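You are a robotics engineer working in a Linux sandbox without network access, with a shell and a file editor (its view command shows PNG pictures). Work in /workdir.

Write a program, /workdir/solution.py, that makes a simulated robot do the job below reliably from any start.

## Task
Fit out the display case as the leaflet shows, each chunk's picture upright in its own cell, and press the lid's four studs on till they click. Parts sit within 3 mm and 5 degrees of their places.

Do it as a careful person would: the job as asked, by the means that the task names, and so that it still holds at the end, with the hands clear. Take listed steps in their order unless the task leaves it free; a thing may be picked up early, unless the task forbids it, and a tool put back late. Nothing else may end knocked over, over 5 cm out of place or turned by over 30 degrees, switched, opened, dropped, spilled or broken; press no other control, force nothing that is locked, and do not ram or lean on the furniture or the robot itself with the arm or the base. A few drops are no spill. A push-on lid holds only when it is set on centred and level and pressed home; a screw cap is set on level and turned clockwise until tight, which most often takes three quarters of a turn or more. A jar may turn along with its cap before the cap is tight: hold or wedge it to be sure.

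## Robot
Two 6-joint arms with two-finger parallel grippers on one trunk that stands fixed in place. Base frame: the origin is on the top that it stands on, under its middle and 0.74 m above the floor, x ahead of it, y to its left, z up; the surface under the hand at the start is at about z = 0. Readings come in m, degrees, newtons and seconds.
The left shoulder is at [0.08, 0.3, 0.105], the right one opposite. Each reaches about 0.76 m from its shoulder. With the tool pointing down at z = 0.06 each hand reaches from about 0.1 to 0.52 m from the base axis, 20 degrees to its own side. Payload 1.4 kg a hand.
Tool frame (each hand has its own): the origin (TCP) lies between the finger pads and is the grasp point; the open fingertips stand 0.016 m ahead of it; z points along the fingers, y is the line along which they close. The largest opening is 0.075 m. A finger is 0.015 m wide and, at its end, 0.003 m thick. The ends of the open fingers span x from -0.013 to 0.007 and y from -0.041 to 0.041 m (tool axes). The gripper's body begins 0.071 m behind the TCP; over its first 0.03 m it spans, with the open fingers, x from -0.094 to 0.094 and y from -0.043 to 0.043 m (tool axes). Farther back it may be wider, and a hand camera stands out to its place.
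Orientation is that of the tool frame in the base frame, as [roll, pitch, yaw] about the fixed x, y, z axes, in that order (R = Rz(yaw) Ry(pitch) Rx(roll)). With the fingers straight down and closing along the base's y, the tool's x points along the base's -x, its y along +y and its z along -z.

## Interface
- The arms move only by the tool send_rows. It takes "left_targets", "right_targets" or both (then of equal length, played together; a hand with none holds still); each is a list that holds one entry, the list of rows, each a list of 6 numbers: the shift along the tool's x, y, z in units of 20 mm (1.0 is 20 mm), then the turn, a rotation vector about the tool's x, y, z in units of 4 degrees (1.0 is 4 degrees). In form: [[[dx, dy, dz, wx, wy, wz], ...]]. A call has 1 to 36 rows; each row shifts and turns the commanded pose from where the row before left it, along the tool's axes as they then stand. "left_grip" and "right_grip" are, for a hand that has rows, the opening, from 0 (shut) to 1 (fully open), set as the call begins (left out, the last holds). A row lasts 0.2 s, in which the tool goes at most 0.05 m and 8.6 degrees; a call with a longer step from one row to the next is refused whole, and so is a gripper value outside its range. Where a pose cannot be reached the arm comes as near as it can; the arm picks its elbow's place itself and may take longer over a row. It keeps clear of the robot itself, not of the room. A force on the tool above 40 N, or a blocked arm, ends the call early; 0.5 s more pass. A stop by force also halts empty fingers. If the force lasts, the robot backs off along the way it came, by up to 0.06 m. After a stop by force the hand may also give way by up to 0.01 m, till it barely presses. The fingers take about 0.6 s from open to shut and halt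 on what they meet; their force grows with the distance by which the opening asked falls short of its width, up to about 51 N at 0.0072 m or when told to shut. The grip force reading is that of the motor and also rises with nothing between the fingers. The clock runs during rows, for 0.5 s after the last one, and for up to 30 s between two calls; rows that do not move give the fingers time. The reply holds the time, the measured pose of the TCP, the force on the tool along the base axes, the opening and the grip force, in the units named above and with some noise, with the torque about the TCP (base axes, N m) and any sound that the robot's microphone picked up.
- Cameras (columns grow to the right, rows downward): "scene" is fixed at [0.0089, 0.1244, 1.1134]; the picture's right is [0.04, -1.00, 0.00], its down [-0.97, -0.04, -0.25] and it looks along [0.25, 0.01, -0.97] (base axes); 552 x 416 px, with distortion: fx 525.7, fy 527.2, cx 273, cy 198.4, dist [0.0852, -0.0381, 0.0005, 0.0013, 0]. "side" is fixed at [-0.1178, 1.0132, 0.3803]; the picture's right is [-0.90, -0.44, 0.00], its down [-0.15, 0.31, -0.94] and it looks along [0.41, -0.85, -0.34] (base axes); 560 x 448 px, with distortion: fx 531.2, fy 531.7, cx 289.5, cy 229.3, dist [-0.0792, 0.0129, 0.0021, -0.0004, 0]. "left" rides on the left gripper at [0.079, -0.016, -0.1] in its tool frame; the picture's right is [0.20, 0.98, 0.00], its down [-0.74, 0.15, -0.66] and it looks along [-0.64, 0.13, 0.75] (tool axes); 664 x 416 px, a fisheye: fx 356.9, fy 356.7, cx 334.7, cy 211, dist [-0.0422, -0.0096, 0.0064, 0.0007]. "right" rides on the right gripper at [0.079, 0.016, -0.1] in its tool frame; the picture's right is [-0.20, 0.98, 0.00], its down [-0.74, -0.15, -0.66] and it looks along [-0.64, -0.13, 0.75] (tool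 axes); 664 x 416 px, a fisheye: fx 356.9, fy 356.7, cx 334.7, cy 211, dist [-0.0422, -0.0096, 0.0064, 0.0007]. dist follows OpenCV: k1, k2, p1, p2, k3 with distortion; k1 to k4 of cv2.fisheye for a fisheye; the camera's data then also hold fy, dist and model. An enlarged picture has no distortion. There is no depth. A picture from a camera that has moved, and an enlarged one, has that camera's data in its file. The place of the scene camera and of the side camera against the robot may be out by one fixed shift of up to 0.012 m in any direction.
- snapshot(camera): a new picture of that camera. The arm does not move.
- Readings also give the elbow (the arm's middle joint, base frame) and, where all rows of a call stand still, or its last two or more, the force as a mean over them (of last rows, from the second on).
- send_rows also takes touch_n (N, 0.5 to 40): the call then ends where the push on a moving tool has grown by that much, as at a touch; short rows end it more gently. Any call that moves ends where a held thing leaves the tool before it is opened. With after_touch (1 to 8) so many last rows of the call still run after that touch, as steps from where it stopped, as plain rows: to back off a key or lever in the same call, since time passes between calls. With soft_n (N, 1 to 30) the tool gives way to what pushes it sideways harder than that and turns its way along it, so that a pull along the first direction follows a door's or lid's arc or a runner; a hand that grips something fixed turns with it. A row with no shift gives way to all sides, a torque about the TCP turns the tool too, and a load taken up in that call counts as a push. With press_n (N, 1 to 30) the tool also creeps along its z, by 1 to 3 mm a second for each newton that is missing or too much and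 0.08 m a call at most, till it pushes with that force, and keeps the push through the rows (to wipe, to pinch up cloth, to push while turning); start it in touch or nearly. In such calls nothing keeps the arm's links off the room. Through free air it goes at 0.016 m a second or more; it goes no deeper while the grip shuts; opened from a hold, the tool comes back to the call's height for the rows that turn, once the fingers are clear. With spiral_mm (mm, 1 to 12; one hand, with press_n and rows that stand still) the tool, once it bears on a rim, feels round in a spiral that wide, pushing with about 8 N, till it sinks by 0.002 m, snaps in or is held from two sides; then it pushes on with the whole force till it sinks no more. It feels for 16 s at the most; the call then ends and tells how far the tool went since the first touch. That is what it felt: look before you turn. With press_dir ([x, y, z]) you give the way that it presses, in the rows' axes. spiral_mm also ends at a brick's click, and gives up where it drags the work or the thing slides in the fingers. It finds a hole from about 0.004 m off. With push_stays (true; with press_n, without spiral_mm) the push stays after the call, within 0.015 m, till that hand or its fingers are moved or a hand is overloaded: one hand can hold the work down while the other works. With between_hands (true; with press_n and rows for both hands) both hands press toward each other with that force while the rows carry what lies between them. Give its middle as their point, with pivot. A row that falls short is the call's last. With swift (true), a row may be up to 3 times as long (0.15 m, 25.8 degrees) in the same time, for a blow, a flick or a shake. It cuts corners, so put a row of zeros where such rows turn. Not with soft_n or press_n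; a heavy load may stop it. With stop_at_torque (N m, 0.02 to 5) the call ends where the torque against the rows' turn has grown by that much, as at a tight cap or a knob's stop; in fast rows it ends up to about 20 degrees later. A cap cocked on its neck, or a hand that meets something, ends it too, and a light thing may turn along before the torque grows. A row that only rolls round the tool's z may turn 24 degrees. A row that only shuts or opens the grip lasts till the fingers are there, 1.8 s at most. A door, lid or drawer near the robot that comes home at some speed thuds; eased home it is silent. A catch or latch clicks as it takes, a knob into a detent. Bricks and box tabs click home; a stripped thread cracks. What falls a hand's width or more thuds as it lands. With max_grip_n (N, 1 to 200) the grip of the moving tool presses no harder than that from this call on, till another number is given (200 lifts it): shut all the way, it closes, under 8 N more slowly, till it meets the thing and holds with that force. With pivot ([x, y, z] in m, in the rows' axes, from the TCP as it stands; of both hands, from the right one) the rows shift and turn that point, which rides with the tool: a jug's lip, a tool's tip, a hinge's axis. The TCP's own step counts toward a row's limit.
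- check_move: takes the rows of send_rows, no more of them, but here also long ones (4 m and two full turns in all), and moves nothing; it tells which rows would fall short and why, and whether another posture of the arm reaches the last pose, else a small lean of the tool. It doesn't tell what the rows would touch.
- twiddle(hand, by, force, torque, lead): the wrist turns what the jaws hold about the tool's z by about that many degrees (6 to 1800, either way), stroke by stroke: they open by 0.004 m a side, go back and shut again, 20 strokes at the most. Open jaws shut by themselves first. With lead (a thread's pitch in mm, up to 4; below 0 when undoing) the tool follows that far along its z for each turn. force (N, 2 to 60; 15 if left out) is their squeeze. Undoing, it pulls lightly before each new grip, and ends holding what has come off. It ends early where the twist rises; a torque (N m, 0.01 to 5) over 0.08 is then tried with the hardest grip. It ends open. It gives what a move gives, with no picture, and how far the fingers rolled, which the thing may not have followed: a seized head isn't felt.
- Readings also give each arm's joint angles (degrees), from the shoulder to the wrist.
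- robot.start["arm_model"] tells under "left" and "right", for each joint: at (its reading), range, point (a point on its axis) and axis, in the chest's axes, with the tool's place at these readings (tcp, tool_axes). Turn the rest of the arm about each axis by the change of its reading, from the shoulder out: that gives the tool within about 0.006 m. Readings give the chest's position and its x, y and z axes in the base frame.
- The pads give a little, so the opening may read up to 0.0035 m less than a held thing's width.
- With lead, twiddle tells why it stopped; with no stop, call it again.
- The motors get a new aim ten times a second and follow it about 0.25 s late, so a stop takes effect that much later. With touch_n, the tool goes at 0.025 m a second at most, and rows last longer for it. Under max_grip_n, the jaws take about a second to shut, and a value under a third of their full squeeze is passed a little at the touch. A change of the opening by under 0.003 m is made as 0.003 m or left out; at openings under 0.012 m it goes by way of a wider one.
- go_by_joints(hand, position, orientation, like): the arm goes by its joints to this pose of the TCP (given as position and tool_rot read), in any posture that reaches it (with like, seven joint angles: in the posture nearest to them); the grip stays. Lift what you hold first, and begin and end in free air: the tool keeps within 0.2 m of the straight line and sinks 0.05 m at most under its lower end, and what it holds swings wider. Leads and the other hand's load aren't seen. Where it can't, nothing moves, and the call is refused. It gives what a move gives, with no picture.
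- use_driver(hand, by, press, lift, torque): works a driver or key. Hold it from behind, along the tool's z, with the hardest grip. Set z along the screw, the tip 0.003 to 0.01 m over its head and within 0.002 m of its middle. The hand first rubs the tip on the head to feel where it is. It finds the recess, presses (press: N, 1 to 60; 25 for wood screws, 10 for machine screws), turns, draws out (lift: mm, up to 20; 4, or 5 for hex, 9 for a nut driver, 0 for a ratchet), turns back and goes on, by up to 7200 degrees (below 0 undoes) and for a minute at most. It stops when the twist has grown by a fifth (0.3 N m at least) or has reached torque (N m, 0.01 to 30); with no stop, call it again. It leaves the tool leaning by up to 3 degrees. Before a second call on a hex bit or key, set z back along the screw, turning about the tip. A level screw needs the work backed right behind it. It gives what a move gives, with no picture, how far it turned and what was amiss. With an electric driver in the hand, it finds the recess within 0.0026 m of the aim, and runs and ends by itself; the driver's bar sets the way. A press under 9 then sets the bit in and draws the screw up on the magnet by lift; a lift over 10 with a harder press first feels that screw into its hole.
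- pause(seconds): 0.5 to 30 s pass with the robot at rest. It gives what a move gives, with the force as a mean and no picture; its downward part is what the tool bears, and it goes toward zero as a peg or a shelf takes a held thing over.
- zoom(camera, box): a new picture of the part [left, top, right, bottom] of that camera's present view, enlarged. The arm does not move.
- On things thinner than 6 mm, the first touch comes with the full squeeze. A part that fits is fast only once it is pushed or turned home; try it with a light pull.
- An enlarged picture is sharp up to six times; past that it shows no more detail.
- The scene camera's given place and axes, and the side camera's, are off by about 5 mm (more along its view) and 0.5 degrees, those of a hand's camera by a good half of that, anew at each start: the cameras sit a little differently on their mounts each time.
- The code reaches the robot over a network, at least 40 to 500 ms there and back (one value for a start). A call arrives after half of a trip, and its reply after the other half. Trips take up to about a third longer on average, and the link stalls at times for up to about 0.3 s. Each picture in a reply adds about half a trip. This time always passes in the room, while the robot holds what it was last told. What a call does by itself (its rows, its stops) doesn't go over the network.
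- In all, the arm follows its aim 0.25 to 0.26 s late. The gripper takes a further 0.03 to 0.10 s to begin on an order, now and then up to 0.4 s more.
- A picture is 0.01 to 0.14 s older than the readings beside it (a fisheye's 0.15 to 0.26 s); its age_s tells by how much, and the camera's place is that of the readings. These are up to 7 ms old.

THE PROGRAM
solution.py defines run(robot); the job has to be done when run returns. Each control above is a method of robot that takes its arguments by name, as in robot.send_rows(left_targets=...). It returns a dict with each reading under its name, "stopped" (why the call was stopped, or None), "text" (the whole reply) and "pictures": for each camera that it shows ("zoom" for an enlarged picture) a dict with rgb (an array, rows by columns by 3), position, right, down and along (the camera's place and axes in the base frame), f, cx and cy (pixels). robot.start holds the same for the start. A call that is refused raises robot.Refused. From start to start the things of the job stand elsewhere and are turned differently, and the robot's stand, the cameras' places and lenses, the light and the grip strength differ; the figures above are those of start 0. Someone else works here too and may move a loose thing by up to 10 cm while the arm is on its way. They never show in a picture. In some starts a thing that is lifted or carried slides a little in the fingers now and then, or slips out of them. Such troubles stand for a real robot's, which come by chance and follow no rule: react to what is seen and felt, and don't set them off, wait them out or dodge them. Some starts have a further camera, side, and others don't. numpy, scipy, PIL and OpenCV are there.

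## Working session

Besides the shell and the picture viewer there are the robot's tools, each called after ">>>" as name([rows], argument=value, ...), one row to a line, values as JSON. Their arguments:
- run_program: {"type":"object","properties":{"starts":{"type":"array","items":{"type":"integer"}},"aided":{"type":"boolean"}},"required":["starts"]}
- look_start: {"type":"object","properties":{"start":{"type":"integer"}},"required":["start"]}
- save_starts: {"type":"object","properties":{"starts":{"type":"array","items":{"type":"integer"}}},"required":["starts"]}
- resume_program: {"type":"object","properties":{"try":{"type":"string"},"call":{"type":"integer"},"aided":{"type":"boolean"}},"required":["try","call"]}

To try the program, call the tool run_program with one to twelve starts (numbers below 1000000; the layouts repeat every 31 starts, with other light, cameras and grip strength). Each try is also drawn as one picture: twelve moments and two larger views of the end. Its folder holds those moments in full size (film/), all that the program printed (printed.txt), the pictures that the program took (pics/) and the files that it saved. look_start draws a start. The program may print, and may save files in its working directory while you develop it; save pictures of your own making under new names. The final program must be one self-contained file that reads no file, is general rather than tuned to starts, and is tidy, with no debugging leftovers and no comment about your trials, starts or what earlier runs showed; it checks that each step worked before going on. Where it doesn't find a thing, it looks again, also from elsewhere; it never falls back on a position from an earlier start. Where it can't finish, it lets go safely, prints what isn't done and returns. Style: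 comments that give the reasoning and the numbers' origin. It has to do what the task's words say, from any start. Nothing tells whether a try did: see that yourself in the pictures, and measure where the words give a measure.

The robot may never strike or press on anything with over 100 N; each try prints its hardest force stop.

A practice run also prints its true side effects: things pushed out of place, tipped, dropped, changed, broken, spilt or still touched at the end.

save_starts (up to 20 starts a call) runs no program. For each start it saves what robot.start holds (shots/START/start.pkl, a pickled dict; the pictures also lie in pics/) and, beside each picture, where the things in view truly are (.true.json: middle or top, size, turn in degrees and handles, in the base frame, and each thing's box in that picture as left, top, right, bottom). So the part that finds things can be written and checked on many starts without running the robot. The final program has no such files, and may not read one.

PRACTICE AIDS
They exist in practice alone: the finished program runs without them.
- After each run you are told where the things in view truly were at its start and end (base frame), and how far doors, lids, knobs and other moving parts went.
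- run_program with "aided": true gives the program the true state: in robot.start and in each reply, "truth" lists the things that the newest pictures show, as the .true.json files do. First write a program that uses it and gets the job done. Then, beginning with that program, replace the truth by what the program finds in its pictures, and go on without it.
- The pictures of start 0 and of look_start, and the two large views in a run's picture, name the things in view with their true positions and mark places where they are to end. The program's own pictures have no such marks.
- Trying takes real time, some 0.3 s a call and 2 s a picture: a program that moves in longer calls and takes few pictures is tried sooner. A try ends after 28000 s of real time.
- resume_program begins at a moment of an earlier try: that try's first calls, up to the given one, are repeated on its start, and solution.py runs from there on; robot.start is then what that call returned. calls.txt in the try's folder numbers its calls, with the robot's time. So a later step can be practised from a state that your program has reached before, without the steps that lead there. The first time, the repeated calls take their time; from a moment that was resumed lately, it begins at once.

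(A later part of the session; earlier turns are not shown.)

>>> run_program(starts=[171,172,173,174,175,176,177,178,179,180,181,182])

```text
start 171: the program ran to its end; ended at 1344 s after 642 calls; force stops 0; side effects: none; picture: runs/070_start171/film.png
truly, at the start (base frame, m): display case middle [0.266, -0.027, 0.024], turned -179.0 degrees; long divider middle [0.376, 0.216, 0.019], turned -91.0 degrees; short divider middle [0.28, 0.217, 0.019], turned -91.0 degrees; short divider middle [0.312, 0.216, 0.019], turned -91.0 degrees; short divider middle [0.344, 0.216, 0.019], turned -91.0 degrees; red painted chunk middle [0.38, -0.613, 0.01], turned -104.0 degrees; yellow painted chunk middle [0.288, -0.147, 0.01], turned 125.0 degrees; blue painted chunk middle [0.17, -0.274, 0.01], turned 176.0 degrees; pink painted chunk middle [0.166, -0.185, 0.01], turned 72.0 degrees; green painted chunk middle [0.368, -0.265, 0.01], turned -38.0 degrees; black painted chunk middle [0.296, -0.262, 0.01], turned 158.0 degrees; orange painted chunk middle [0.355, -0.48, 0.01], turned 33.0 degrees; purple painted chunk middle [0.465, -0.177, 0.01], turned -52.0 degrees; clear lid middle [0.572, -0.546, 0.012], turned 70.0 degrees; press stud middle [0.222, 0.323, 0.008], turned -2.0 degrees; press stud middle [0.429, 0.207, 0.008], turned 154.0 degrees
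truly, at the end (base frame, m): display case middle [0.267, -0.026, 0.024], turned -179.0 degrees; long divider middle [0.267, -0.025, 0.022], turned 1.0 degrees; short divider middle [0.199, -0.026, 0.022], turned -89.0 degrees; short divider middle [0.334, -0.024, 0.022], turned -89.0 degrees; short divider middle [0.267, -0.025, 0.022], turned -90.0 degrees; red painted chunk middle [0.368, -0.056, 0.018], turned -179.0 degrees; yellow painted chunk middle [0.301, -0.056, 0.018], turned -179.0 degrees; blue painted chunk middle [0.233, -0.057, 0.018], turned -178.0 degrees; pink painted chunk middle [0.164, -0.058, 0.018], turned -179.0 degrees; green painted chunk middle [0.368, 0.007, 0.018], turned -180.0 degrees; black painted chunk middle [0.299, 0.006, 0.018], turned 180.0 degrees; orange painted chunk middle [0.232, 0.005, 0.018], turned -179.0 degrees; purple painted chunk middle [0.164, 0.004, 0.018], turned -179.0 degrees; clear lid middle [0.267, -0.026, 0.048], turned 1.0 degrees; press stud middle [0.405, 0.041, 0.048], turned 0.0 degrees; press stud middle [0.128, -0.092, 0.048], turned -157.0 degrees
The display case is fitted out and its studs have clicked.

start 172: the program ran to its end; ended at 1867 s after 886 calls; force stops 0; side effects: none; picture: runs/070_start172/film.png
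truly, at the start (base frame, m): display case middle [0.303, -0.155, 0.024], turned 91.0 degrees; long divider middle [0.318, 0.217, 0.019], turned -97.0 degrees; short divider middle [0.223, 0.228, 0.019], turned -97.0 degrees; short divider middle [0.255, 0.224, 0.019], turned -97.0 degrees; short divider middle [0.286, 0.221, 0.019], turned -97.0 degrees; red painted chunk middle [0.463, -0.284, 0.01], turned 102.0 degrees; yellow painted chunk middle [0.192, -0.359, 0.01], turned -16.0 degrees; blue painted chunk middle [0.129, -0.422, 0.01], turned 82.0 degrees; pink painted chunk middle [0.465, -0.138, 0.01], turned -113.0 degrees; green painted chunk middle [0.327, -0.501, 0.01], turned 129.0 degrees; black painted chunk middle [0.422, -0.529, 0.01], turned -104.0 degrees; orange painted chunk middle [0.393, -0.592, 0.01], turned -33.0 degrees; purple painted chunk middle [0.147, -0.222, 0.01], turned -172.0 degrees; clear lid middle [0.535, -0.403, 0.012], turned 2.0 degrees; press stud middle [0.453, -0.083, 0.008], turned -52.0 degrees; press stud middle [0.56, 0.331, 0.008], turned -92.0 degrees
truly, at the end (base frame, m): display case middle [0.306, -0.151, 0.024], turned 91.0 degrees; long divider middle [0.306, -0.151, 0.022], turned 91.0 degrees; short divider middle [0.304, -0.083, 0.022], turned 1.0 degrees; short divider middle [0.307, -0.219, 0.022], turned 1.0 degrees; short divider middle [0.305, -0.151, 0.022], turned 1.0 degrees; red painted chunk middle [0.278, -0.253, 0.018], turned 91.0 degrees; yellow painted chunk middle [0.276, -0.186, 0.018], turned 92.0 degrees; blue painted chunk middle [0.274, -0.117, 0.018], turned 92.0 degrees; pink painted chunk middle [0.272, -0.049, 0.018], turned 92.0 degrees; green painted chunk middle [0.339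, -0.251, 0.018], turned 91.0 degrees; black painted chunk middle [0.338, -0.184, 0.018], turned 91.0 degrees; orange painted chunk middle [0.335, -0.115, 0.018], turned 91.0 degrees; purple painted chunk middle [0.334, -0.049, 0.018], turned 91.0 degrees; clear lid middle [0.305, -0.151, 0.048], turned 91.0 degrees; press stud middle [0.374, -0.288, 0.048], turned -158.0 degrees; press stud middle [0.237, -0.014, 0.048], turned 180.0 degrees
The display case is fitted out and its studs have clicked.

start 173: the program ran to its end; ended at 1372 s after 744 calls; force stops 0; side effects: none; picture: runs/070_start173/film.png
truly, at the start (base frame, m): display case middle [0.336, 0.169, 0.024], turned 91.0 degrees; long divider middle [0.483, 0.53, 0.019], turned -98.0 degrees; short divider middle [0.388, 0.544, 0.019], turned -98.0 degrees; short divider middle [0.42, 0.539, 0.019], turned -98.0 degrees; short divider middle [0.451, 0.535, 0.019], turned -98.0 degrees; red painted chunk middle [0.341, -0.033, 0.01], turned 11.0 degrees; yellow painted chunk middle [0.091, 0.099, 0.01], turned -111.0 degrees; blue painted chunk middle [0.183, -0.132, 0.01], turned 156.0 degrees; pink painted chunk middle [0.472, 0.3, 0.01], turned -165.0 degrees; green painted chunk middle [0.158, -0.268, 0.01], turned 157.0 degrees; black painted chunk middle [0.173, 0.081, 0.01], turned 136.0 degrees; orange painted chunk middle [0.127, -0.06, 0.01], turned -119.0 degrees; purple painted chunk middle [0.18, 0.209, 0.01], turned 114.0 degrees; clear lid middle [0.565, -0.148, 0.012], turned -15.0 degrees; press stud middle [0.354, 0.442, 0.008], turned 70.0 degrees; press stud middle [0.32, 0.521, 0.008], turned 106.0 degrees
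truly, at the end (base frame, m): display case middle [0.336, 0.169, 0.024], turned 91.0 degrees; long divider middle [0.335, 0.168, 0.022], turned 91.0 degrees; short divider middle [0.334, 0.236, 0.022], turned -179.0 degrees; short divider middle [0.337, 0.1, 0.022], turned -179.0 degrees; short divider middle [0.335, 0.169, 0.022], turned -179.0 degrees; red painted chunk middle [0.306, 0.066, 0.018], turned 91.0 degrees; yellow painted chunk middle [0.305, 0.134, 0.018], turned 92.0 degrees; blue painted chunk middle [0.305, 0.202, 0.018], turned 91.0 degrees; pink painted chunk middle [0.303, 0.27, 0.018], turned 91.0 degrees; green painted chunk middle [0.368, 0.068, 0.018], turned 90.0 degrees; black painted chunk middle [0.366, 0.136, 0.018], turned 92.0 degrees; orange painted chunk middle [0.366, 0.203, 0.018], turned 91.0 degrees; purple painted chunk middle [0.365, 0.272, 0.018], turned 91.0 degrees; clear lid middle [0.336, 0.168, 0.048], turned 91.0 degrees; press stud middle [0.269, 0.307, 0.048], turned 81.0 degrees; press stud middle [0.403, 0.031, 0.048], turned -27.0 degrees
Giving up: no hand can reach the stud 4.
Not fitted: stud 4

start 174: the program ran to its end; ended at 1040 s after 567 calls; force stops 0; side effects: none; picture: runs/070_start174/film.png
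truly, at the start (base frame, m): display case middle [0.287, 0.152, 0.024], turned -171.0 degrees; long divider middle [0.399, 0.464, 0.019], turned -84.0 degrees; short divider middle [0.303, 0.453, 0.019], turned -84.0 degrees; short divider middle [0.335, 0.457, 0.019], turned -84.0 degrees; short divider middle [0.367, 0.46, 0.019], turned -84.0 degrees; red painted chunk middle [0.249, -0.258, 0.01], turned -32.0 degrees; yellow painted chunk middle [0.387, -0.187, 0.01], turned -72.0 degrees; blue painted chunk middle [0.132, -0.238, 0.01], turned 20.0 degrees; pink painted chunk middle [0.323, -0.242, 0.01], turned 67.0 degrees; green painted chunk middle [0.265, -0.034, 0.01], turned 143.0 degrees; black painted chunk middle [0.111, -0.078, 0.01], turned 50.0 degrees; orange painted chunk middle [0.092, -0.158, 0.01], turned -141.0 degrees; purple painted chunk middle [0.343, -0.032, 0.01], turned 16.0 degrees; clear lid middle [0.581, -0.206, 0.012], turned 72.0 degrees; press stud middle [0.454, 0.336, 0.008], turned -80.0 degrees; press stud middle [0.45, 0.376, 0.008], turned -70.0 degrees
truly, at the end (base frame, m): display case middle [0.287, 0.153, 0.024], turned -171.0 degrees; long divider middle [0.287, 0.153, 0.022], turned 9.0 degrees; short divider middle [0.219, 0.143, 0.022], turned 99.0 degrees; short divider middle [0.354, 0.164, 0.022], turned 99.0 degrees; short divider middle [0.286, 0.153, 0.022], turned 99.0 degrees; red painted chunk middle [0.392, 0.138, 0.018], turned -172.0 degrees; yellow painted chunk middle [0.324, 0.128, 0.018], turned -171.0 degrees; blue painted chunk middle [0.257, 0.117, 0.018], turned -171.0 degrees; pink painted chunk middle [0.19, 0.106, 0.018], turned -171.0 degrees; green painted chunk middle [0.382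, 0.2, 0.018], turned -171.0 degrees; black painted chunk middle [0.315, 0.188, 0.018], turned -172.0 degrees; orange painted chunk middle [0.247, 0.179, 0.018], turned -171.0 degrees; purple painted chunk middle [0.181, 0.168, 0.018], turned -171.0 degrees; clear lid middle [0.287, 0.153, 0.048], turned -171.0 degrees; press stud middle [0.434, 0.11, 0.048], turned -72.0 degrees; press stud middle [0.159, 0.067, 0.048], turned -151.0 degrees
The display case is fitted out and its studs have clicked.

start 175: the program ran to its end; ended at 1143 s after 598 calls; force stops 0; side effects: none; picture: runs/070_start175/film.png
truly, at the start (base frame, m): display case middle [0.166, 0.024, 0.024], turned 98.0 degrees; long divider middle [0.402, 0.313, 0.019], turned -99.0 degrees; short divider middle [0.308, 0.329, 0.019], turned -99.0 degrees; short divider middle [0.339, 0.323, 0.019], turned -99.0 degrees; short divider middle [0.371, 0.318, 0.019], turned -99.0 degrees; red painted chunk middle [0.162, -0.358, 0.01], turned -157.0 degrees; yellow painted chunk middle [0.239, -0.29, 0.01], turned -58.0 degrees; blue painted chunk middle [0.318, -0.154, 0.01], turned -105.0 degrees; pink painted chunk middle [0.182, -0.434, 0.01], turned -156.0 degrees; green painted chunk middle [0.406, -0.342, 0.01], turned 18.0 degrees; black painted chunk middle [0.234, -0.199, 0.01], turned -124.0 degrees; orange painted chunk middle [0.309, -0.22, 0.01], turned 63.0 degrees; purple painted chunk middle [0.355, -0.277, 0.01], turned 88.0 degrees; clear lid middle [0.58, -0.367, 0.012], turned -63.0 degrees; press stud middle [0.619, 0.312, 0.008], turned 104.0 degrees; press stud middle [0.343, 0.136, 0.008], turned 108.0 degrees
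truly, at the end (base frame, m): display case middle [0.167, 0.024, 0.024], turned 98.0 degrees; long divider middle [0.167, 0.024, 0.022], turned -82.0 degrees; short divider middle [0.158, 0.091, 0.022], turned -172.0 degrees; short divider middle [0.176, -0.043, 0.022], turned -172.0 degrees; short divider middle [0.167, 0.024, 0.022], turned -172.0 degrees; red painted chunk middle [0.151, -0.081, 0.018], turned 98.0 degrees; yellow painted chunk middle [0.141, -0.013, 0.018], turned 98.0 degrees; blue painted chunk middle [0.132, 0.054, 0.018], turned 99.0 degrees; pink painted chunk middle [0.122, 0.12, 0.018], turned 99.0 degrees; green painted chunk middle [0.212, -0.072, 0.018], turned 98.0 degrees; black painted chunk middle [0.203, -0.005, 0.018], turned 98.0 degrees; orange painted chunk middle [0.192, 0.062, 0.018], turned 99.0 degrees; purple painted chunk middle [0.183, 0.13, 0.018], turned 98.0 degrees; clear lid middle [0.166, 0.023, 0.048], turned 98.0 degrees; press stud middle [0.122, -0.123, 0.048], turned 66.0 degrees; press stud middle [0.211, 0.171, 0.048], turned -155.0 degrees
The display case is fitted out and its studs have clicked.

start 176: the program ran to its end; ended at 1159 s after 514 calls; force stops 0; side effects: none; picture: runs/070_start176/film.png
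truly, at the start (base frame, m): display case middle [0.35, 0.204, 0.024], turned -92.0 degrees; long divider middle [0.393, 0.543, 0.019], turned -88.0 degrees; short divider middle [0.297, 0.539, 0.019], turned -88.0 degrees; short divider middle [0.329, 0.54, 0.019], turned -88.0 degrees; short divider middle [0.361, 0.542, 0.019], turned -88.0 degrees; red painted chunk middle [0.172, -0.129, 0.01], turned -131.0 degrees; yellow painted chunk middle [0.142, 0.211, 0.01], turned -62.0 degrees; blue painted chunk middle [0.288, -0.194, 0.01], turned -143.0 degrees; pink painted chunk middle [0.105, 0.088, 0.01], turned -15.0 degrees; green painted chunk middle [0.455, 0.019, 0.01], turned 158.0 degrees; black painted chunk middle [0.358, -0.122, 0.01], turned -55.0 degrees; orange painted chunk middle [0.293, -0.019, 0.01], turned -67.0 degrees; purple painted chunk middle [0.231, 0.253, 0.01], turned -163.0 degrees; clear lid middle [0.528, -0.184, 0.012], turned -114.0 degrees; press stud middle [0.197, 0.352, 0.008], turned -89.0 degrees; press stud middle [0.457, 0.424, 0.008], turned 108.0 degrees
truly, at the end (base frame, m): display case middle [0.349, 0.204, 0.024], turned -92.0 degrees; long divider middle [0.349, 0.204, 0.022], turned -92.0 degrees; short divider middle [0.346, 0.136, 0.022], turned 178.0 degrees; short divider middle [0.352, 0.272, 0.022], turned 178.0 degrees; short divider middle [0.349, 0.204, 0.022], turned 178.0 degrees; red painted chunk middle [0.384, 0.304, 0.018], turned -92.0 degrees; yellow painted chunk middle [0.381, 0.237, 0.018], turned -92.0 degrees; blue painted chunk middle [0.378, 0.169, 0.018], turned -92.0 degrees; pink painted chunk middle [0.376, 0.102, 0.018], turned -92.0 degrees; green painted chunk middle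 [0.322, 0.306, 0.018], turned -92.0 degrees; black painted chunk middle [0.319, 0.239, 0.018], turned -93.0 degrees; orange painted chunk middle [0.317, 0.171, 0.018], turned -92.0 degrees; purple painted chunk middle [0.314, 0.104, 0.018], turned -92.0 degrees; clear lid middle [0.349, 0.205, 0.048], turned -92.0 degrees; press stud middle [0.279, 0.068, 0.048], turned -180.0 degrees; press stud middle [0.409, 0.063, 0.048], turned 17.0 degrees
The display case is fitted out and its studs have clicked.

start 177: the program ran to its end; ended at 1219 s after 576 calls; force stops 0; side effects: none; picture: runs/070_start177/film.png
truly, at the start (base frame, m): display case middle [0.233, -0.118, 0.024], turned 107.0 degrees; long divider middle [0.32, 0.235, 0.019], turned -90.0 degrees; short divider middle [0.224, 0.235, 0.019], turned -90.0 degrees; short divider middle [0.256, 0.235, 0.019], turned -90.0 degrees; short divider middle [0.288, 0.235, 0.019], turned -90.0 degrees; red painted chunk middle [0.319, -0.649, 0.01], turned -67.0 degrees; yellow painted chunk middle [0.169, -0.488, 0.01], turned 144.0 degrees; blue painted chunk middle [0.187, -0.642, 0.01], turned -128.0 degrees; pink painted chunk middle [0.3, -0.463, 0.01], turned 2.0 degrees; green painted chunk middle [0.52, -0.304, 0.01], turned -99.0 degrees; black painted chunk middle [0.403, -0.263, 0.01], turned -121.0 degrees; orange painted chunk middle [0.323, -0.4, 0.01], turned 0.0 degrees; purple painted chunk middle [0.407, -0.1, 0.01], turned -45.0 degrees; clear lid middle [0.506, -0.544, 0.012], turned 122.0 degrees; press stud middle [0.087, 0.103, 0.008], turned 179.0 degrees; press stud middle [0.577, 0.275, 0.008], turned -14.0 degrees
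truly, at the end (base frame, m): display case middle [0.233, -0.118, 0.024], turned 107.0 degrees; long divider middle [0.233, -0.118, 0.022], turned -73.0 degrees; short divider middle [0.214, -0.053, 0.022], turned -163.0 degrees; short divider middle [0.253, -0.184, 0.022], turned 17.0 degrees; short divider middle [0.233, -0.118, 0.022], turned 17.0 degrees; red painted chunk middle [0.233, -0.226, 0.018], turned 106.0 degrees; yellow painted chunk middle [0.212, -0.16, 0.018], turned 107.0 degrees; blue painted chunk middle [0.194, -0.095, 0.018], turned 107.0 degrees; pink painted chunk middle [0.174, -0.03, 0.018], turned 107.0 degrees; green painted chunk middle [0.292, -0.208, 0.018], turned 107.0 degrees; black painted chunk middle [0.272, -0.141, 0.018], turned 107.0 degrees; orange painted chunk middle [0.253, -0.076, 0.018], turned 107.0 degrees; purple painted chunk middle [0.233, -0.012, 0.018], turned 107.0 degrees; clear lid middle [0.233, -0.119, 0.048], turned 107.0 degrees; press stud middle [0.255, 0.033, 0.048], turned 104.0 degrees; press stud middle [0.131, -0.004, 0.048], turned -178.0 degrees
The display case is fitted out and its studs have clicked.

start 178: the program ran to its end; ended at 1136 s after 574 calls; force stops 0; side effects: none; picture: runs/070_start178/film.png
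truly, at the start (base frame, m): display case middle [0.351, 0.188, 0.024], turned -90.0 degrees; long divider middle [0.312, 0.588, 0.019], turned -61.0 degrees; short divider middle [0.228, 0.541, 0.019], turned -61.0 degrees; short divider middle [0.256, 0.556, 0.019], turned -61.0 degrees; short divider middle [0.284, 0.572, 0.019], turned -61.0 degrees; red painted chunk middle [0.243, -0.008, 0.01], turned 18.0 degrees; yellow painted chunk middle [0.23, 0.2, 0.01], turned 135.0 degrees; blue painted chunk middle [0.241, -0.124, 0.01], turned 138.0 degrees; pink painted chunk middle [0.097, -0.01, 0.01], turned 104.0 degrees; green painted chunk middle [0.32, -0.322, 0.01], turned -32.0 degrees; black painted chunk middle [0.264, -0.289, 0.01], turned 91.0 degrees; orange painted chunk middle [0.305, -0.047, 0.01], turned -95.0 degrees; purple painted chunk middle [0.478, 0.165, 0.01], turned -127.0 degrees; clear lid middle [0.536, -0.155, 0.012], turned -68.0 degrees; press stud middle [0.158, 0.344, 0.008], turned -76.0 degrees; press stud middle [0.435, 0.372, 0.008], turned 71.0 degrees
truly, at the end (base frame, m): display case middle [0.35, 0.188, 0.024], turned -90.0 degrees; long divider middle [0.35, 0.188, 0.022], turned -90.0 degrees; short divider middle [0.35, 0.12, 0.022], turned -180.0 degrees; short divider middle [0.349, 0.256, 0.022], turned -180.0 degrees; short divider middle [0.35, 0.188, 0.022], turned -180.0 degrees; red painted chunk middle [0.38, 0.29, 0.018], turned -90.0 degrees; yellow painted chunk middle [0.382, 0.222, 0.018], turned -89.0 degrees; blue painted chunk middle [0.38, 0.154, 0.018], turned -90.0 degrees; pink painted chunk middle [0.382, 0.087, 0.018], turned -90.0 degrees; green painted chunk middle [0.317, 0.289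, 0.018], turned -90.0 degrees; black painted chunk middle [0.318, 0.222, 0.018], turned -91.0 degrees; orange painted chunk middle [0.32, 0.153, 0.018], turned -89.0 degrees; purple painted chunk middle [0.32, 0.086, 0.018], turned -90.0 degrees; clear lid middle [0.35, 0.189, 0.048], turned 90.0 degrees; press stud middle [0.286, 0.048, 0.048], turned -167.0 degrees; press stud middle [0.284, 0.326, 0.048], turned -94.0 degrees
The display case is fitted out and its studs have clicked.

start 179: the program ran to its end; ended at 1402 s after 659 calls; force stops 0; side effects: none; picture: runs/070_start179/film.png
truly, at the start (base frame, m): display case middle [0.333, -0.023, 0.024], turned 99.0 degrees; long divider middle [0.371, 0.352, 0.019], turned -88.0 degrees; short divider middle [0.275, 0.349, 0.019], turned -88.0 degrees; short divider middle [0.307, 0.35, 0.019], turned -88.0 degrees; short divider middle [0.339, 0.351, 0.019], turned -88.0 degrees; red painted chunk middle [0.49, -0.141, 0.01], turned 46.0 degrees; yellow painted chunk middle [0.376, -0.223, 0.01], turned 151.0 degrees; blue painted chunk middle [0.318, -0.421, 0.01], turned -19.0 degrees; pink painted chunk middle [0.176, -0.061, 0.01], turned 156.0 degrees; green painted chunk middle [0.17, -0.219, 0.01], turned 119.0 degrees; black painted chunk middle [0.261, -0.528, 0.01], turned 112.0 degrees; orange painted chunk middle [0.391, -0.565, 0.01], turned -131.0 degrees; purple painted chunk middle [0.211, -0.384, 0.01], turned -154.0 degrees; clear lid middle [0.509, -0.366, 0.012], turned 84.0 degrees; press stud middle [0.084, 0.091, 0.008], turned 161.0 degrees; press stud middle [0.255, 0.228, 0.008], turned -10.0 degrees
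truly, at the end (base frame, m): display case middle [0.332, -0.023, 0.024], turned 99.0 degrees; long divider middle [0.332, -0.023, 0.022], turned -81.0 degrees; short divider middle [0.321, 0.044, 0.022], turned 9.0 degrees; short divider middle [0.343, -0.09, 0.022], turned -171.0 degrees; short divider middle [0.332, -0.023, 0.022], turned 9.0 degrees; red painted chunk middle [0.317, -0.128, 0.018], turned 99.0 degrees; yellow painted chunk middle [0.307, -0.061, 0.018], turned 99.0 degrees; blue painted chunk middle [0.296, 0.006, 0.018], turned 99.0 degrees; pink painted chunk middle [0.285, 0.073, 0.018], turned 99.0 degrees; green painted chunk middle [0.378, -0.12, 0.018], turned 99.0 degrees; black painted chunk middle [0.368, -0.052, 0.018], turned 99.0 degrees; orange painted chunk middle [0.357, 0.015, 0.018], turned 99.0 degrees; purple painted chunk middle [0.346, 0.081, 0.018], turned 99.0 degrees; clear lid middle [0.332, -0.024, 0.048], turned -81.0 degrees; press stud middle [0.289, -0.171, 0.048], turned -101.0 degrees; press stud middle [0.246, 0.104, 0.048], turned 89.0 degrees
The display case is fitted out and its studs have clicked.

start 180: the program ran to its end; ended at 1495 s after 674 calls; force stops 0; side effects: none; picture: runs/070_start180/film.png
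truly, at the start (base frame, m): display case middle [0.359, 0.214, 0.024], turned -95.0 degrees; long divider middle [0.262, 0.529, 0.019], turned -106.0 degrees; short divider middle [0.169, 0.555, 0.019], turned -106.0 degrees; short divider middle [0.2, 0.547, 0.019], turned -106.0 degrees; short divider middle [0.231, 0.538, 0.019], turned -106.0 degrees; red painted chunk middle [0.141, -0.176, 0.01], turned 51.0 degrees; yellow painted chunk middle [0.206, 0.145, 0.01], turned 113.0 degrees; blue painted chunk middle [0.211, -0.2, 0.01], turned -79.0 degrees; pink painted chunk middle [0.093, 0.005, 0.01], turned 0.0 degrees; green painted chunk middle [0.259, -0.033, 0.01], turned 44.0 degrees; black painted chunk middle [0.315, -0.107, 0.01], turned 78.0 degrees; orange painted chunk middle [0.184, -0.276, 0.01], turned -27.0 degrees; purple painted chunk middle [0.229, -0.094, 0.01], turned -145.0 degrees; clear lid middle [0.468, -0.124, 0.012], turned -81.0 degrees; press stud middle [0.634, 0.599, 0.008], turned -45.0 degrees; press stud middle [0.501, 0.328, 0.008], turned -156.0 degrees
truly, at the end (base frame, m): display case middle [0.359, 0.214, 0.024], turned -95.0 degrees; long divider middle [0.359, 0.214, 0.022], turned -95.0 degrees; short divider middle [0.352, 0.146, 0.022], turned 175.0 degrees; short divider middle [0.365, 0.282, 0.022], turned 175.0 degrees; short divider middle [0.359, 0.214, 0.022], turned 175.0 degrees; red painted chunk middle [0.399, 0.312, 0.018], turned -96.0 degrees; yellow painted chunk middle [0.393, 0.245, 0.018], turned -95.0 degrees; blue painted chunk middle [0.387, 0.178, 0.018], turned -95.0 degrees; pink painted chunk middle [0.381, 0.111, 0.018], turned -95.0 degrees; green painted chunk middle [0.338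, 0.319, 0.018], turned -95.0 degrees; black painted chunk middle [0.331, 0.251, 0.018], turned -96.0 degrees; orange painted chunk middle [0.324, 0.184, 0.018], turned -95.0 degrees; purple painted chunk middle [0.317, 0.116, 0.018], turned -95.0 degrees; clear lid middle [0.359, 0.215, 0.048], turned -95.0 degrees; press stud middle [0.437, 0.347, 0.048], turned -141.0 degrees; press stud middle [0.411, 0.07, 0.048], turned -88.0 degrees
The display case is fitted out and its studs have clicked.

start 181: the program ran to its end; ended at 1252 s after 601 calls; force stops 0; side effects: none; picture: runs/070_start181/film.png
truly, at the start (base frame, m): display case middle [0.301, 0.147, 0.024], turned -1.0 degrees; long divider middle [0.384, 0.382, 0.019], turned -113.0 degrees; short divider middle [0.295, 0.419, 0.019], turned -113.0 degrees; short divider middle [0.325, 0.407, 0.019], turned -113.0 degrees; short divider middle [0.354, 0.395, 0.019], turned -113.0 degrees; red painted chunk middle [0.307, -0.077, 0.01], turned -103.0 degrees; yellow painted chunk middle [0.221, -0.145, 0.01], turned -152.0 degrees; blue painted chunk middle [0.347, -0.229, 0.01], turned -176.0 degrees; pink painted chunk middle [0.299, 0.001, 0.01], turned -156.0 degrees; green painted chunk middle [0.171, -0.251, 0.01], turned 22.0 degrees; black painted chunk middle [0.29, -0.259, 0.01], turned 164.0 degrees; orange painted chunk middle [0.236, -0.036, 0.01], turned 98.0 degrees; purple painted chunk middle [0.152, -0.048, 0.01], turned 132.0 degrees; clear lid middle [0.546, -0.068, 0.012], turned 11.0 degrees; press stud middle [0.264, 0.561, 0.008], turned -77.0 degrees; press stud middle [0.28, 0.297, 0.008], turned 129.0 degrees
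truly, at the end (base frame, m): display case middle [0.301, 0.148, 0.024], turned -2.0 degrees; long divider middle [0.301, 0.148, 0.022], turned 178.0 degrees; short divider middle [0.369, 0.146, 0.022], turned 88.0 degrees; short divider middle [0.233, 0.15, 0.022], turned 88.0 degrees; short divider middle [0.301, 0.148, 0.022], turned 88.0 degrees; red painted chunk middle [0.201, 0.181, 0.018], turned -2.0 degrees; yellow painted chunk middle [0.268, 0.179, 0.018], turned -1.0 degrees; blue painted chunk middle [0.336, 0.178, 0.018], turned -1.0 degrees; pink painted chunk middle [0.404, 0.175, 0.018], turned -1.0 degrees; green painted chunk middle [0.198, 0.119, 0.018], turned -2.0 degrees; black painted chunk middle [0.267, 0.117, 0.018], turned -2.0 degrees; orange painted chunk middle [0.335, 0.116, 0.018], turned -2.0 degrees; purple painted chunk middle [0.403, 0.113, 0.018], turned -1.0 degrees; clear lid middle [0.302, 0.147, 0.048], turned -1.0 degrees; press stud middle [0.439, 0.079, 0.048], turned -110.0 degrees; press stud middle [0.161, 0.087, 0.048], turned 127.0 degrees
The display case is fitted out and its studs have clicked.

start 182: the program ran to its end; ended at 1124 s after 595 calls; force stops 0; side effects: none; picture: runs/070_start182/film.png
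truly, at the start (base frame, m): display case middle [0.306, 0.116, 0.024], turned 9.0 degrees; long divider middle [0.319, 0.394, 0.019], turned -73.0 degrees; short divider middle [0.227, 0.366, 0.019], turned -73.0 degrees; short divider middle [0.257, 0.375, 0.019], turned -73.0 degrees; short divider middle [0.288, 0.385, 0.019], turned -73.0 degrees; red painted chunk middle [0.252, -0.109, 0.01], turned 163.0 degrees; yellow painted chunk middle [0.398, -0.308, 0.01], turned -171.0 degrees; blue painted chunk middle [0.207, -0.034, 0.01], turned -84.0 degrees; pink painted chunk middle [0.438, -0.084, 0.01], turned -162.0 degrees; green painted chunk middle [0.084, -0.121, 0.01], turned -147.0 degrees; black painted chunk middle [0.156, -0.269, 0.01], turned 151.0 degrees; orange painted chunk middle [0.194, -0.205, 0.01], turned -105.0 degrees; purple painted chunk middle [0.346, -0.138, 0.01], turned 123.0 degrees; clear lid middle [0.56, -0.318, 0.012], turned -72.0 degrees; press stud middle [0.464, 0.607, 0.008], turned -94.0 degrees; press stud middle [0.389, 0.431, 0.008], turned 51.0 degrees
truly, at the end (base frame, m): display case middle [0.306, 0.116, 0.024], turned 9.0 degrees; long divider middle [0.305, 0.116, 0.022], turned 9.0 degrees; short divider middle [0.372, 0.127, 0.022], turned -81.0 degrees; short divider middle [0.238, 0.105, 0.022], turned -81.0 degrees; short divider middle [0.305, 0.116, 0.022], turned -81.0 degrees; red painted chunk middle [0.2, 0.13, 0.018], turned 9.0 degrees; yellow painted chunk middle [0.268, 0.14, 0.018], turned 9.0 degrees; blue painted chunk middle [0.333, 0.152, 0.018], turned 9.0 degrees; pink painted chunk middle [0.401, 0.163, 0.018], turned 9.0 degrees; green painted chunk middle [0.211, 0.069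, 0.018], turned 10.0 degrees; black painted chunk middle [0.277, 0.08, 0.018], turned 10.0 degrees; orange painted chunk middle [0.344, 0.09, 0.018], turned 9.0 degrees; purple painted chunk middle [0.411, 0.103, 0.018], turned 9.0 degrees; clear lid middle [0.305, 0.117, 0.048], turned 9.0 degrees; press stud middle [0.432, 0.202, 0.048], turned -115.0 degrees; press stud middle [0.158, 0.158, 0.048], turned 104.0 degrees
The display case is fitted out and its studs have clicked.
```

```bash
cd /workdir; ls runs | tail -30; cat runs/070_start173/printed.txt | tail -30; wc -l runs/070_start173/calls.txt; cat build.sh
```

```text
068_start152
068_start155
068_start156
068_start76
068_start84
068_start93
069_start159
069_start160
069_start161
069_start162
069_start163
069_start164
069_start165
069_start166
069_start167
069_start168
069_start169
069_start170
070_start171
070_start172
070_start173
070_start174
070_start175
070_start176
070_start177
070_start178
070_start179
070_start180
070_start181
070_start182
Giving up: no hand can reach the stud 4.
Not fitted: stud 4
744 runs/070_start173/calls.txt
#!/bin/bash
# build.sh final | exp-name
cd /workdir
if [ "$1" = final ]; then cat src/*.py | grep -v '^ *trace(' > ${2:-solution.py}; python -m py_compile ${2:-solution.py}
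else cat src/*.py exp/trace.py exp/$1.py > solution.py; python -m py_compile solution.py; fi
```

View /workdir/runs/070_start173/film.png

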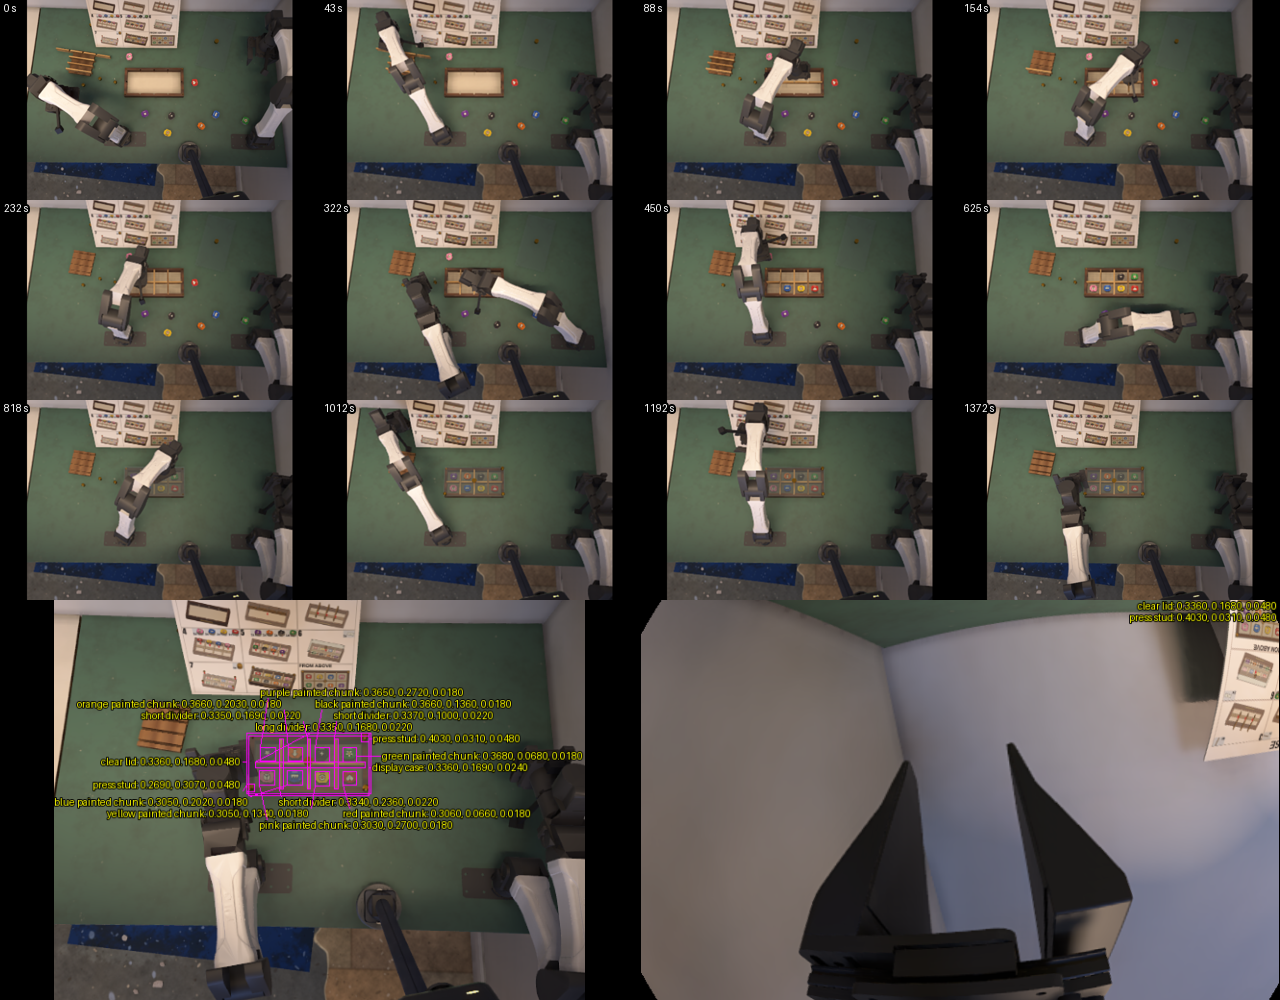

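```bash
cd /workdir; ./build.sh e5; ls runs/070_start173; ls runs/070_start173/pics | tail -20; tail -30 runs/070_start173/calls.txt | cut -c1-200
```

```text
calls.txt
film
film.png
pics
printed.txt
solution.py
786_left.json
786_left.png
788_left.json
788_left.png
790_zoom.json
790_zoom.png
791_zoom.json
791_zoom.png
792_zoom.json
792_zoom.png
793_zoom.json
793_zoom.png
794_zoom.json
794_zoom.png
795_zoom.json
795_zoom.png
797_left.json
797_left.png
799_left.json
799_left.png
715 1299.5 s zoom
716 1300.0 s zoom
717 1300.6 s zoom
718 1307.8 s send_rows
719 1307.8 s snapshot
720 1313.1 s send_rows
721 1313.2 s snapshot
722 1320.3 s send_rows
723 1320.4 s zoom
724 1320.5 s zoom
725 1320.6 s zoom
726 1320.7 s zoom
727 1321.2 s zoom
728 1321.8 s zoom
729 1328.5 s send_rows
730 1328.6 s snapshot
731 1339.6 s send_rows
732 1339.7 s snapshot
733 1346.5 s send_rows
734 1346.5 s zoom
735 1346.6 s zoom
736 1346.7 s zoom
737 1346.8 s zoom
738 1347.4 s zoom
739 1348.0 s zoom
740 1354.7 s send_rows
741 1354.7 s snapshot
742 1365.0 s send_rows
743 1365.0 s snapshot
744 1372.2 s send_rows
```

>>> run_program(starts=[173,172], aided=true)

```text
start 173: the program ran to its end; ended at 1025 s after 573 calls; force stops 0; side effects: none; picture: runs/071_start173/film.png
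truly, at the start (base frame, m): display case middle [0.336, 0.169, 0.024], turned 91.0 degrees; long divider middle [0.483, 0.53, 0.019], turned -98.0 degrees; short divider middle [0.388, 0.544, 0.019], turned -98.0 degrees; short divider middle [0.42, 0.539, 0.019], turned -98.0 degrees; short divider middle [0.451, 0.535, 0.019], turned -98.0 degrees; red painted chunk middle [0.341, -0.033, 0.01], turned 11.0 degrees; yellow painted chunk middle [0.091, 0.099, 0.01], turned -111.0 degrees; blue painted chunk middle [0.183, -0.132, 0.01], turned 156.0 degrees; pink painted chunk middle [0.472, 0.3, 0.01], turned -165.0 degrees; green painted chunk middle [0.158, -0.268, 0.01], turned 157.0 degrees; black painted chunk middle [0.173, 0.081, 0.01], turned 136.0 degrees; orange painted chunk middle [0.127, -0.06, 0.01], turned -119.0 degrees; purple painted chunk middle [0.18, 0.209, 0.01], turned 114.0 degrees; clear lid middle [0.565, -0.148, 0.012], turned -15.0 degrees; press stud middle [0.354, 0.442, 0.008], turned 70.0 degrees; press stud middle [0.32, 0.521, 0.008], turned 106.0 degrees
truly, at the end (base frame, m): display case middle [0.336, 0.168, 0.024], turned 91.0 degrees; long divider middle [0.335, 0.168, 0.022], turned 91.0 degrees; short divider middle [0.334, 0.236, 0.022], turned -179.0 degrees; short divider middle [0.337, 0.1, 0.022], turned -179.0 degrees; short divider middle [0.335, 0.168, 0.022], turned -179.0 degrees; red painted chunk middle [0.306, 0.066, 0.018], turned 91.0 degrees; yellow painted chunk middle [0.305, 0.133, 0.018], turned 91.0 degrees; blue painted chunk middle [0.305, 0.201, 0.018], turned 91.0 degrees; pink painted chunk middle [0.303, 0.269, 0.018], turned 91.0 degrees; green painted chunk middle [0.369, 0.066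, 0.018], turned 91.0 degrees; black painted chunk middle [0.366, 0.136, 0.018], turned 92.0 degrees; orange painted chunk middle [0.366, 0.202, 0.018], turned 91.0 degrees; purple painted chunk middle [0.365, 0.27, 0.018], turned 91.0 degrees; clear lid middle [0.335, 0.168, 0.048], turned 91.0 degrees; press stud middle [0.268, 0.306, 0.048], turned 161.0 degrees; press stud middle [0.403, 0.03, 0.048], turned 63.0 degrees
The display case is fitted out and its studs have clicked.

start 172: the program ran to its end; ended at 1277 s after 634 calls; force stops 0; side effects: none; picture: runs/071_start172/film.png
truly, at the start (base frame, m): display case middle [0.303, -0.155, 0.024], turned 91.0 degrees; long divider middle [0.318, 0.217, 0.019], turned -97.0 degrees; short divider middle [0.223, 0.228, 0.019], turned -97.0 degrees; short divider middle [0.255, 0.224, 0.019], turned -97.0 degrees; short divider middle [0.286, 0.221, 0.019], turned -97.0 degrees; red painted chunk middle [0.463, -0.284, 0.01], turned 102.0 degrees; yellow painted chunk middle [0.192, -0.359, 0.01], turned -16.0 degrees; blue painted chunk middle [0.129, -0.422, 0.01], turned 82.0 degrees; pink painted chunk middle [0.465, -0.138, 0.01], turned -113.0 degrees; green painted chunk middle [0.327, -0.501, 0.01], turned 129.0 degrees; black painted chunk middle [0.422, -0.529, 0.01], turned -104.0 degrees; orange painted chunk middle [0.393, -0.592, 0.01], turned -33.0 degrees; purple painted chunk middle [0.147, -0.222, 0.01], turned -172.0 degrees; clear lid middle [0.535, -0.403, 0.012], turned 2.0 degrees; press stud middle [0.453, -0.083, 0.008], turned -52.0 degrees; press stud middle [0.56, 0.331, 0.008], turned -92.0 degrees
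truly, at the end (base frame, m): display case middle [0.302, -0.154, 0.024], turned 91.0 degrees; long divider middle [0.302, -0.154, 0.022], turned -89.0 degrees; short divider middle [0.3, -0.086, 0.022], turned 1.0 degrees; short divider middle [0.304, -0.222, 0.022], turned -179.0 degrees; short divider middle [0.302, -0.154, 0.022], turned -179.0 degrees; red painted chunk middle [0.273, -0.257, 0.018], turned 91.0 degrees; yellow painted chunk middle [0.271, -0.189, 0.018], turned 91.0 degrees; blue painted chunk middle [0.27, -0.121, 0.018], turned 92.0 degrees; pink painted chunk middle [0.269, -0.053, 0.018], turned 91.0 degrees; green painted chunk middle [0.336, -0.255, 0.018], turned 91.0 degrees; black painted chunk middle [0.333, -0.188, 0.018], turned 91.0 degrees; orange painted chunk middle [0.332, -0.119, 0.018], turned 91.0 degrees; purple painted chunk middle [0.329, -0.052, 0.018], turned 91.0 degrees; clear lid middle [0.301, -0.154, 0.048], turned 91.0 degrees; press stud middle [0.37, -0.292, 0.048], turned 142.0 degrees; press stud middle [0.233, -0.017, 0.048], turned 178.0 degrees
The display case is fitted out and its studs have clicked.
```

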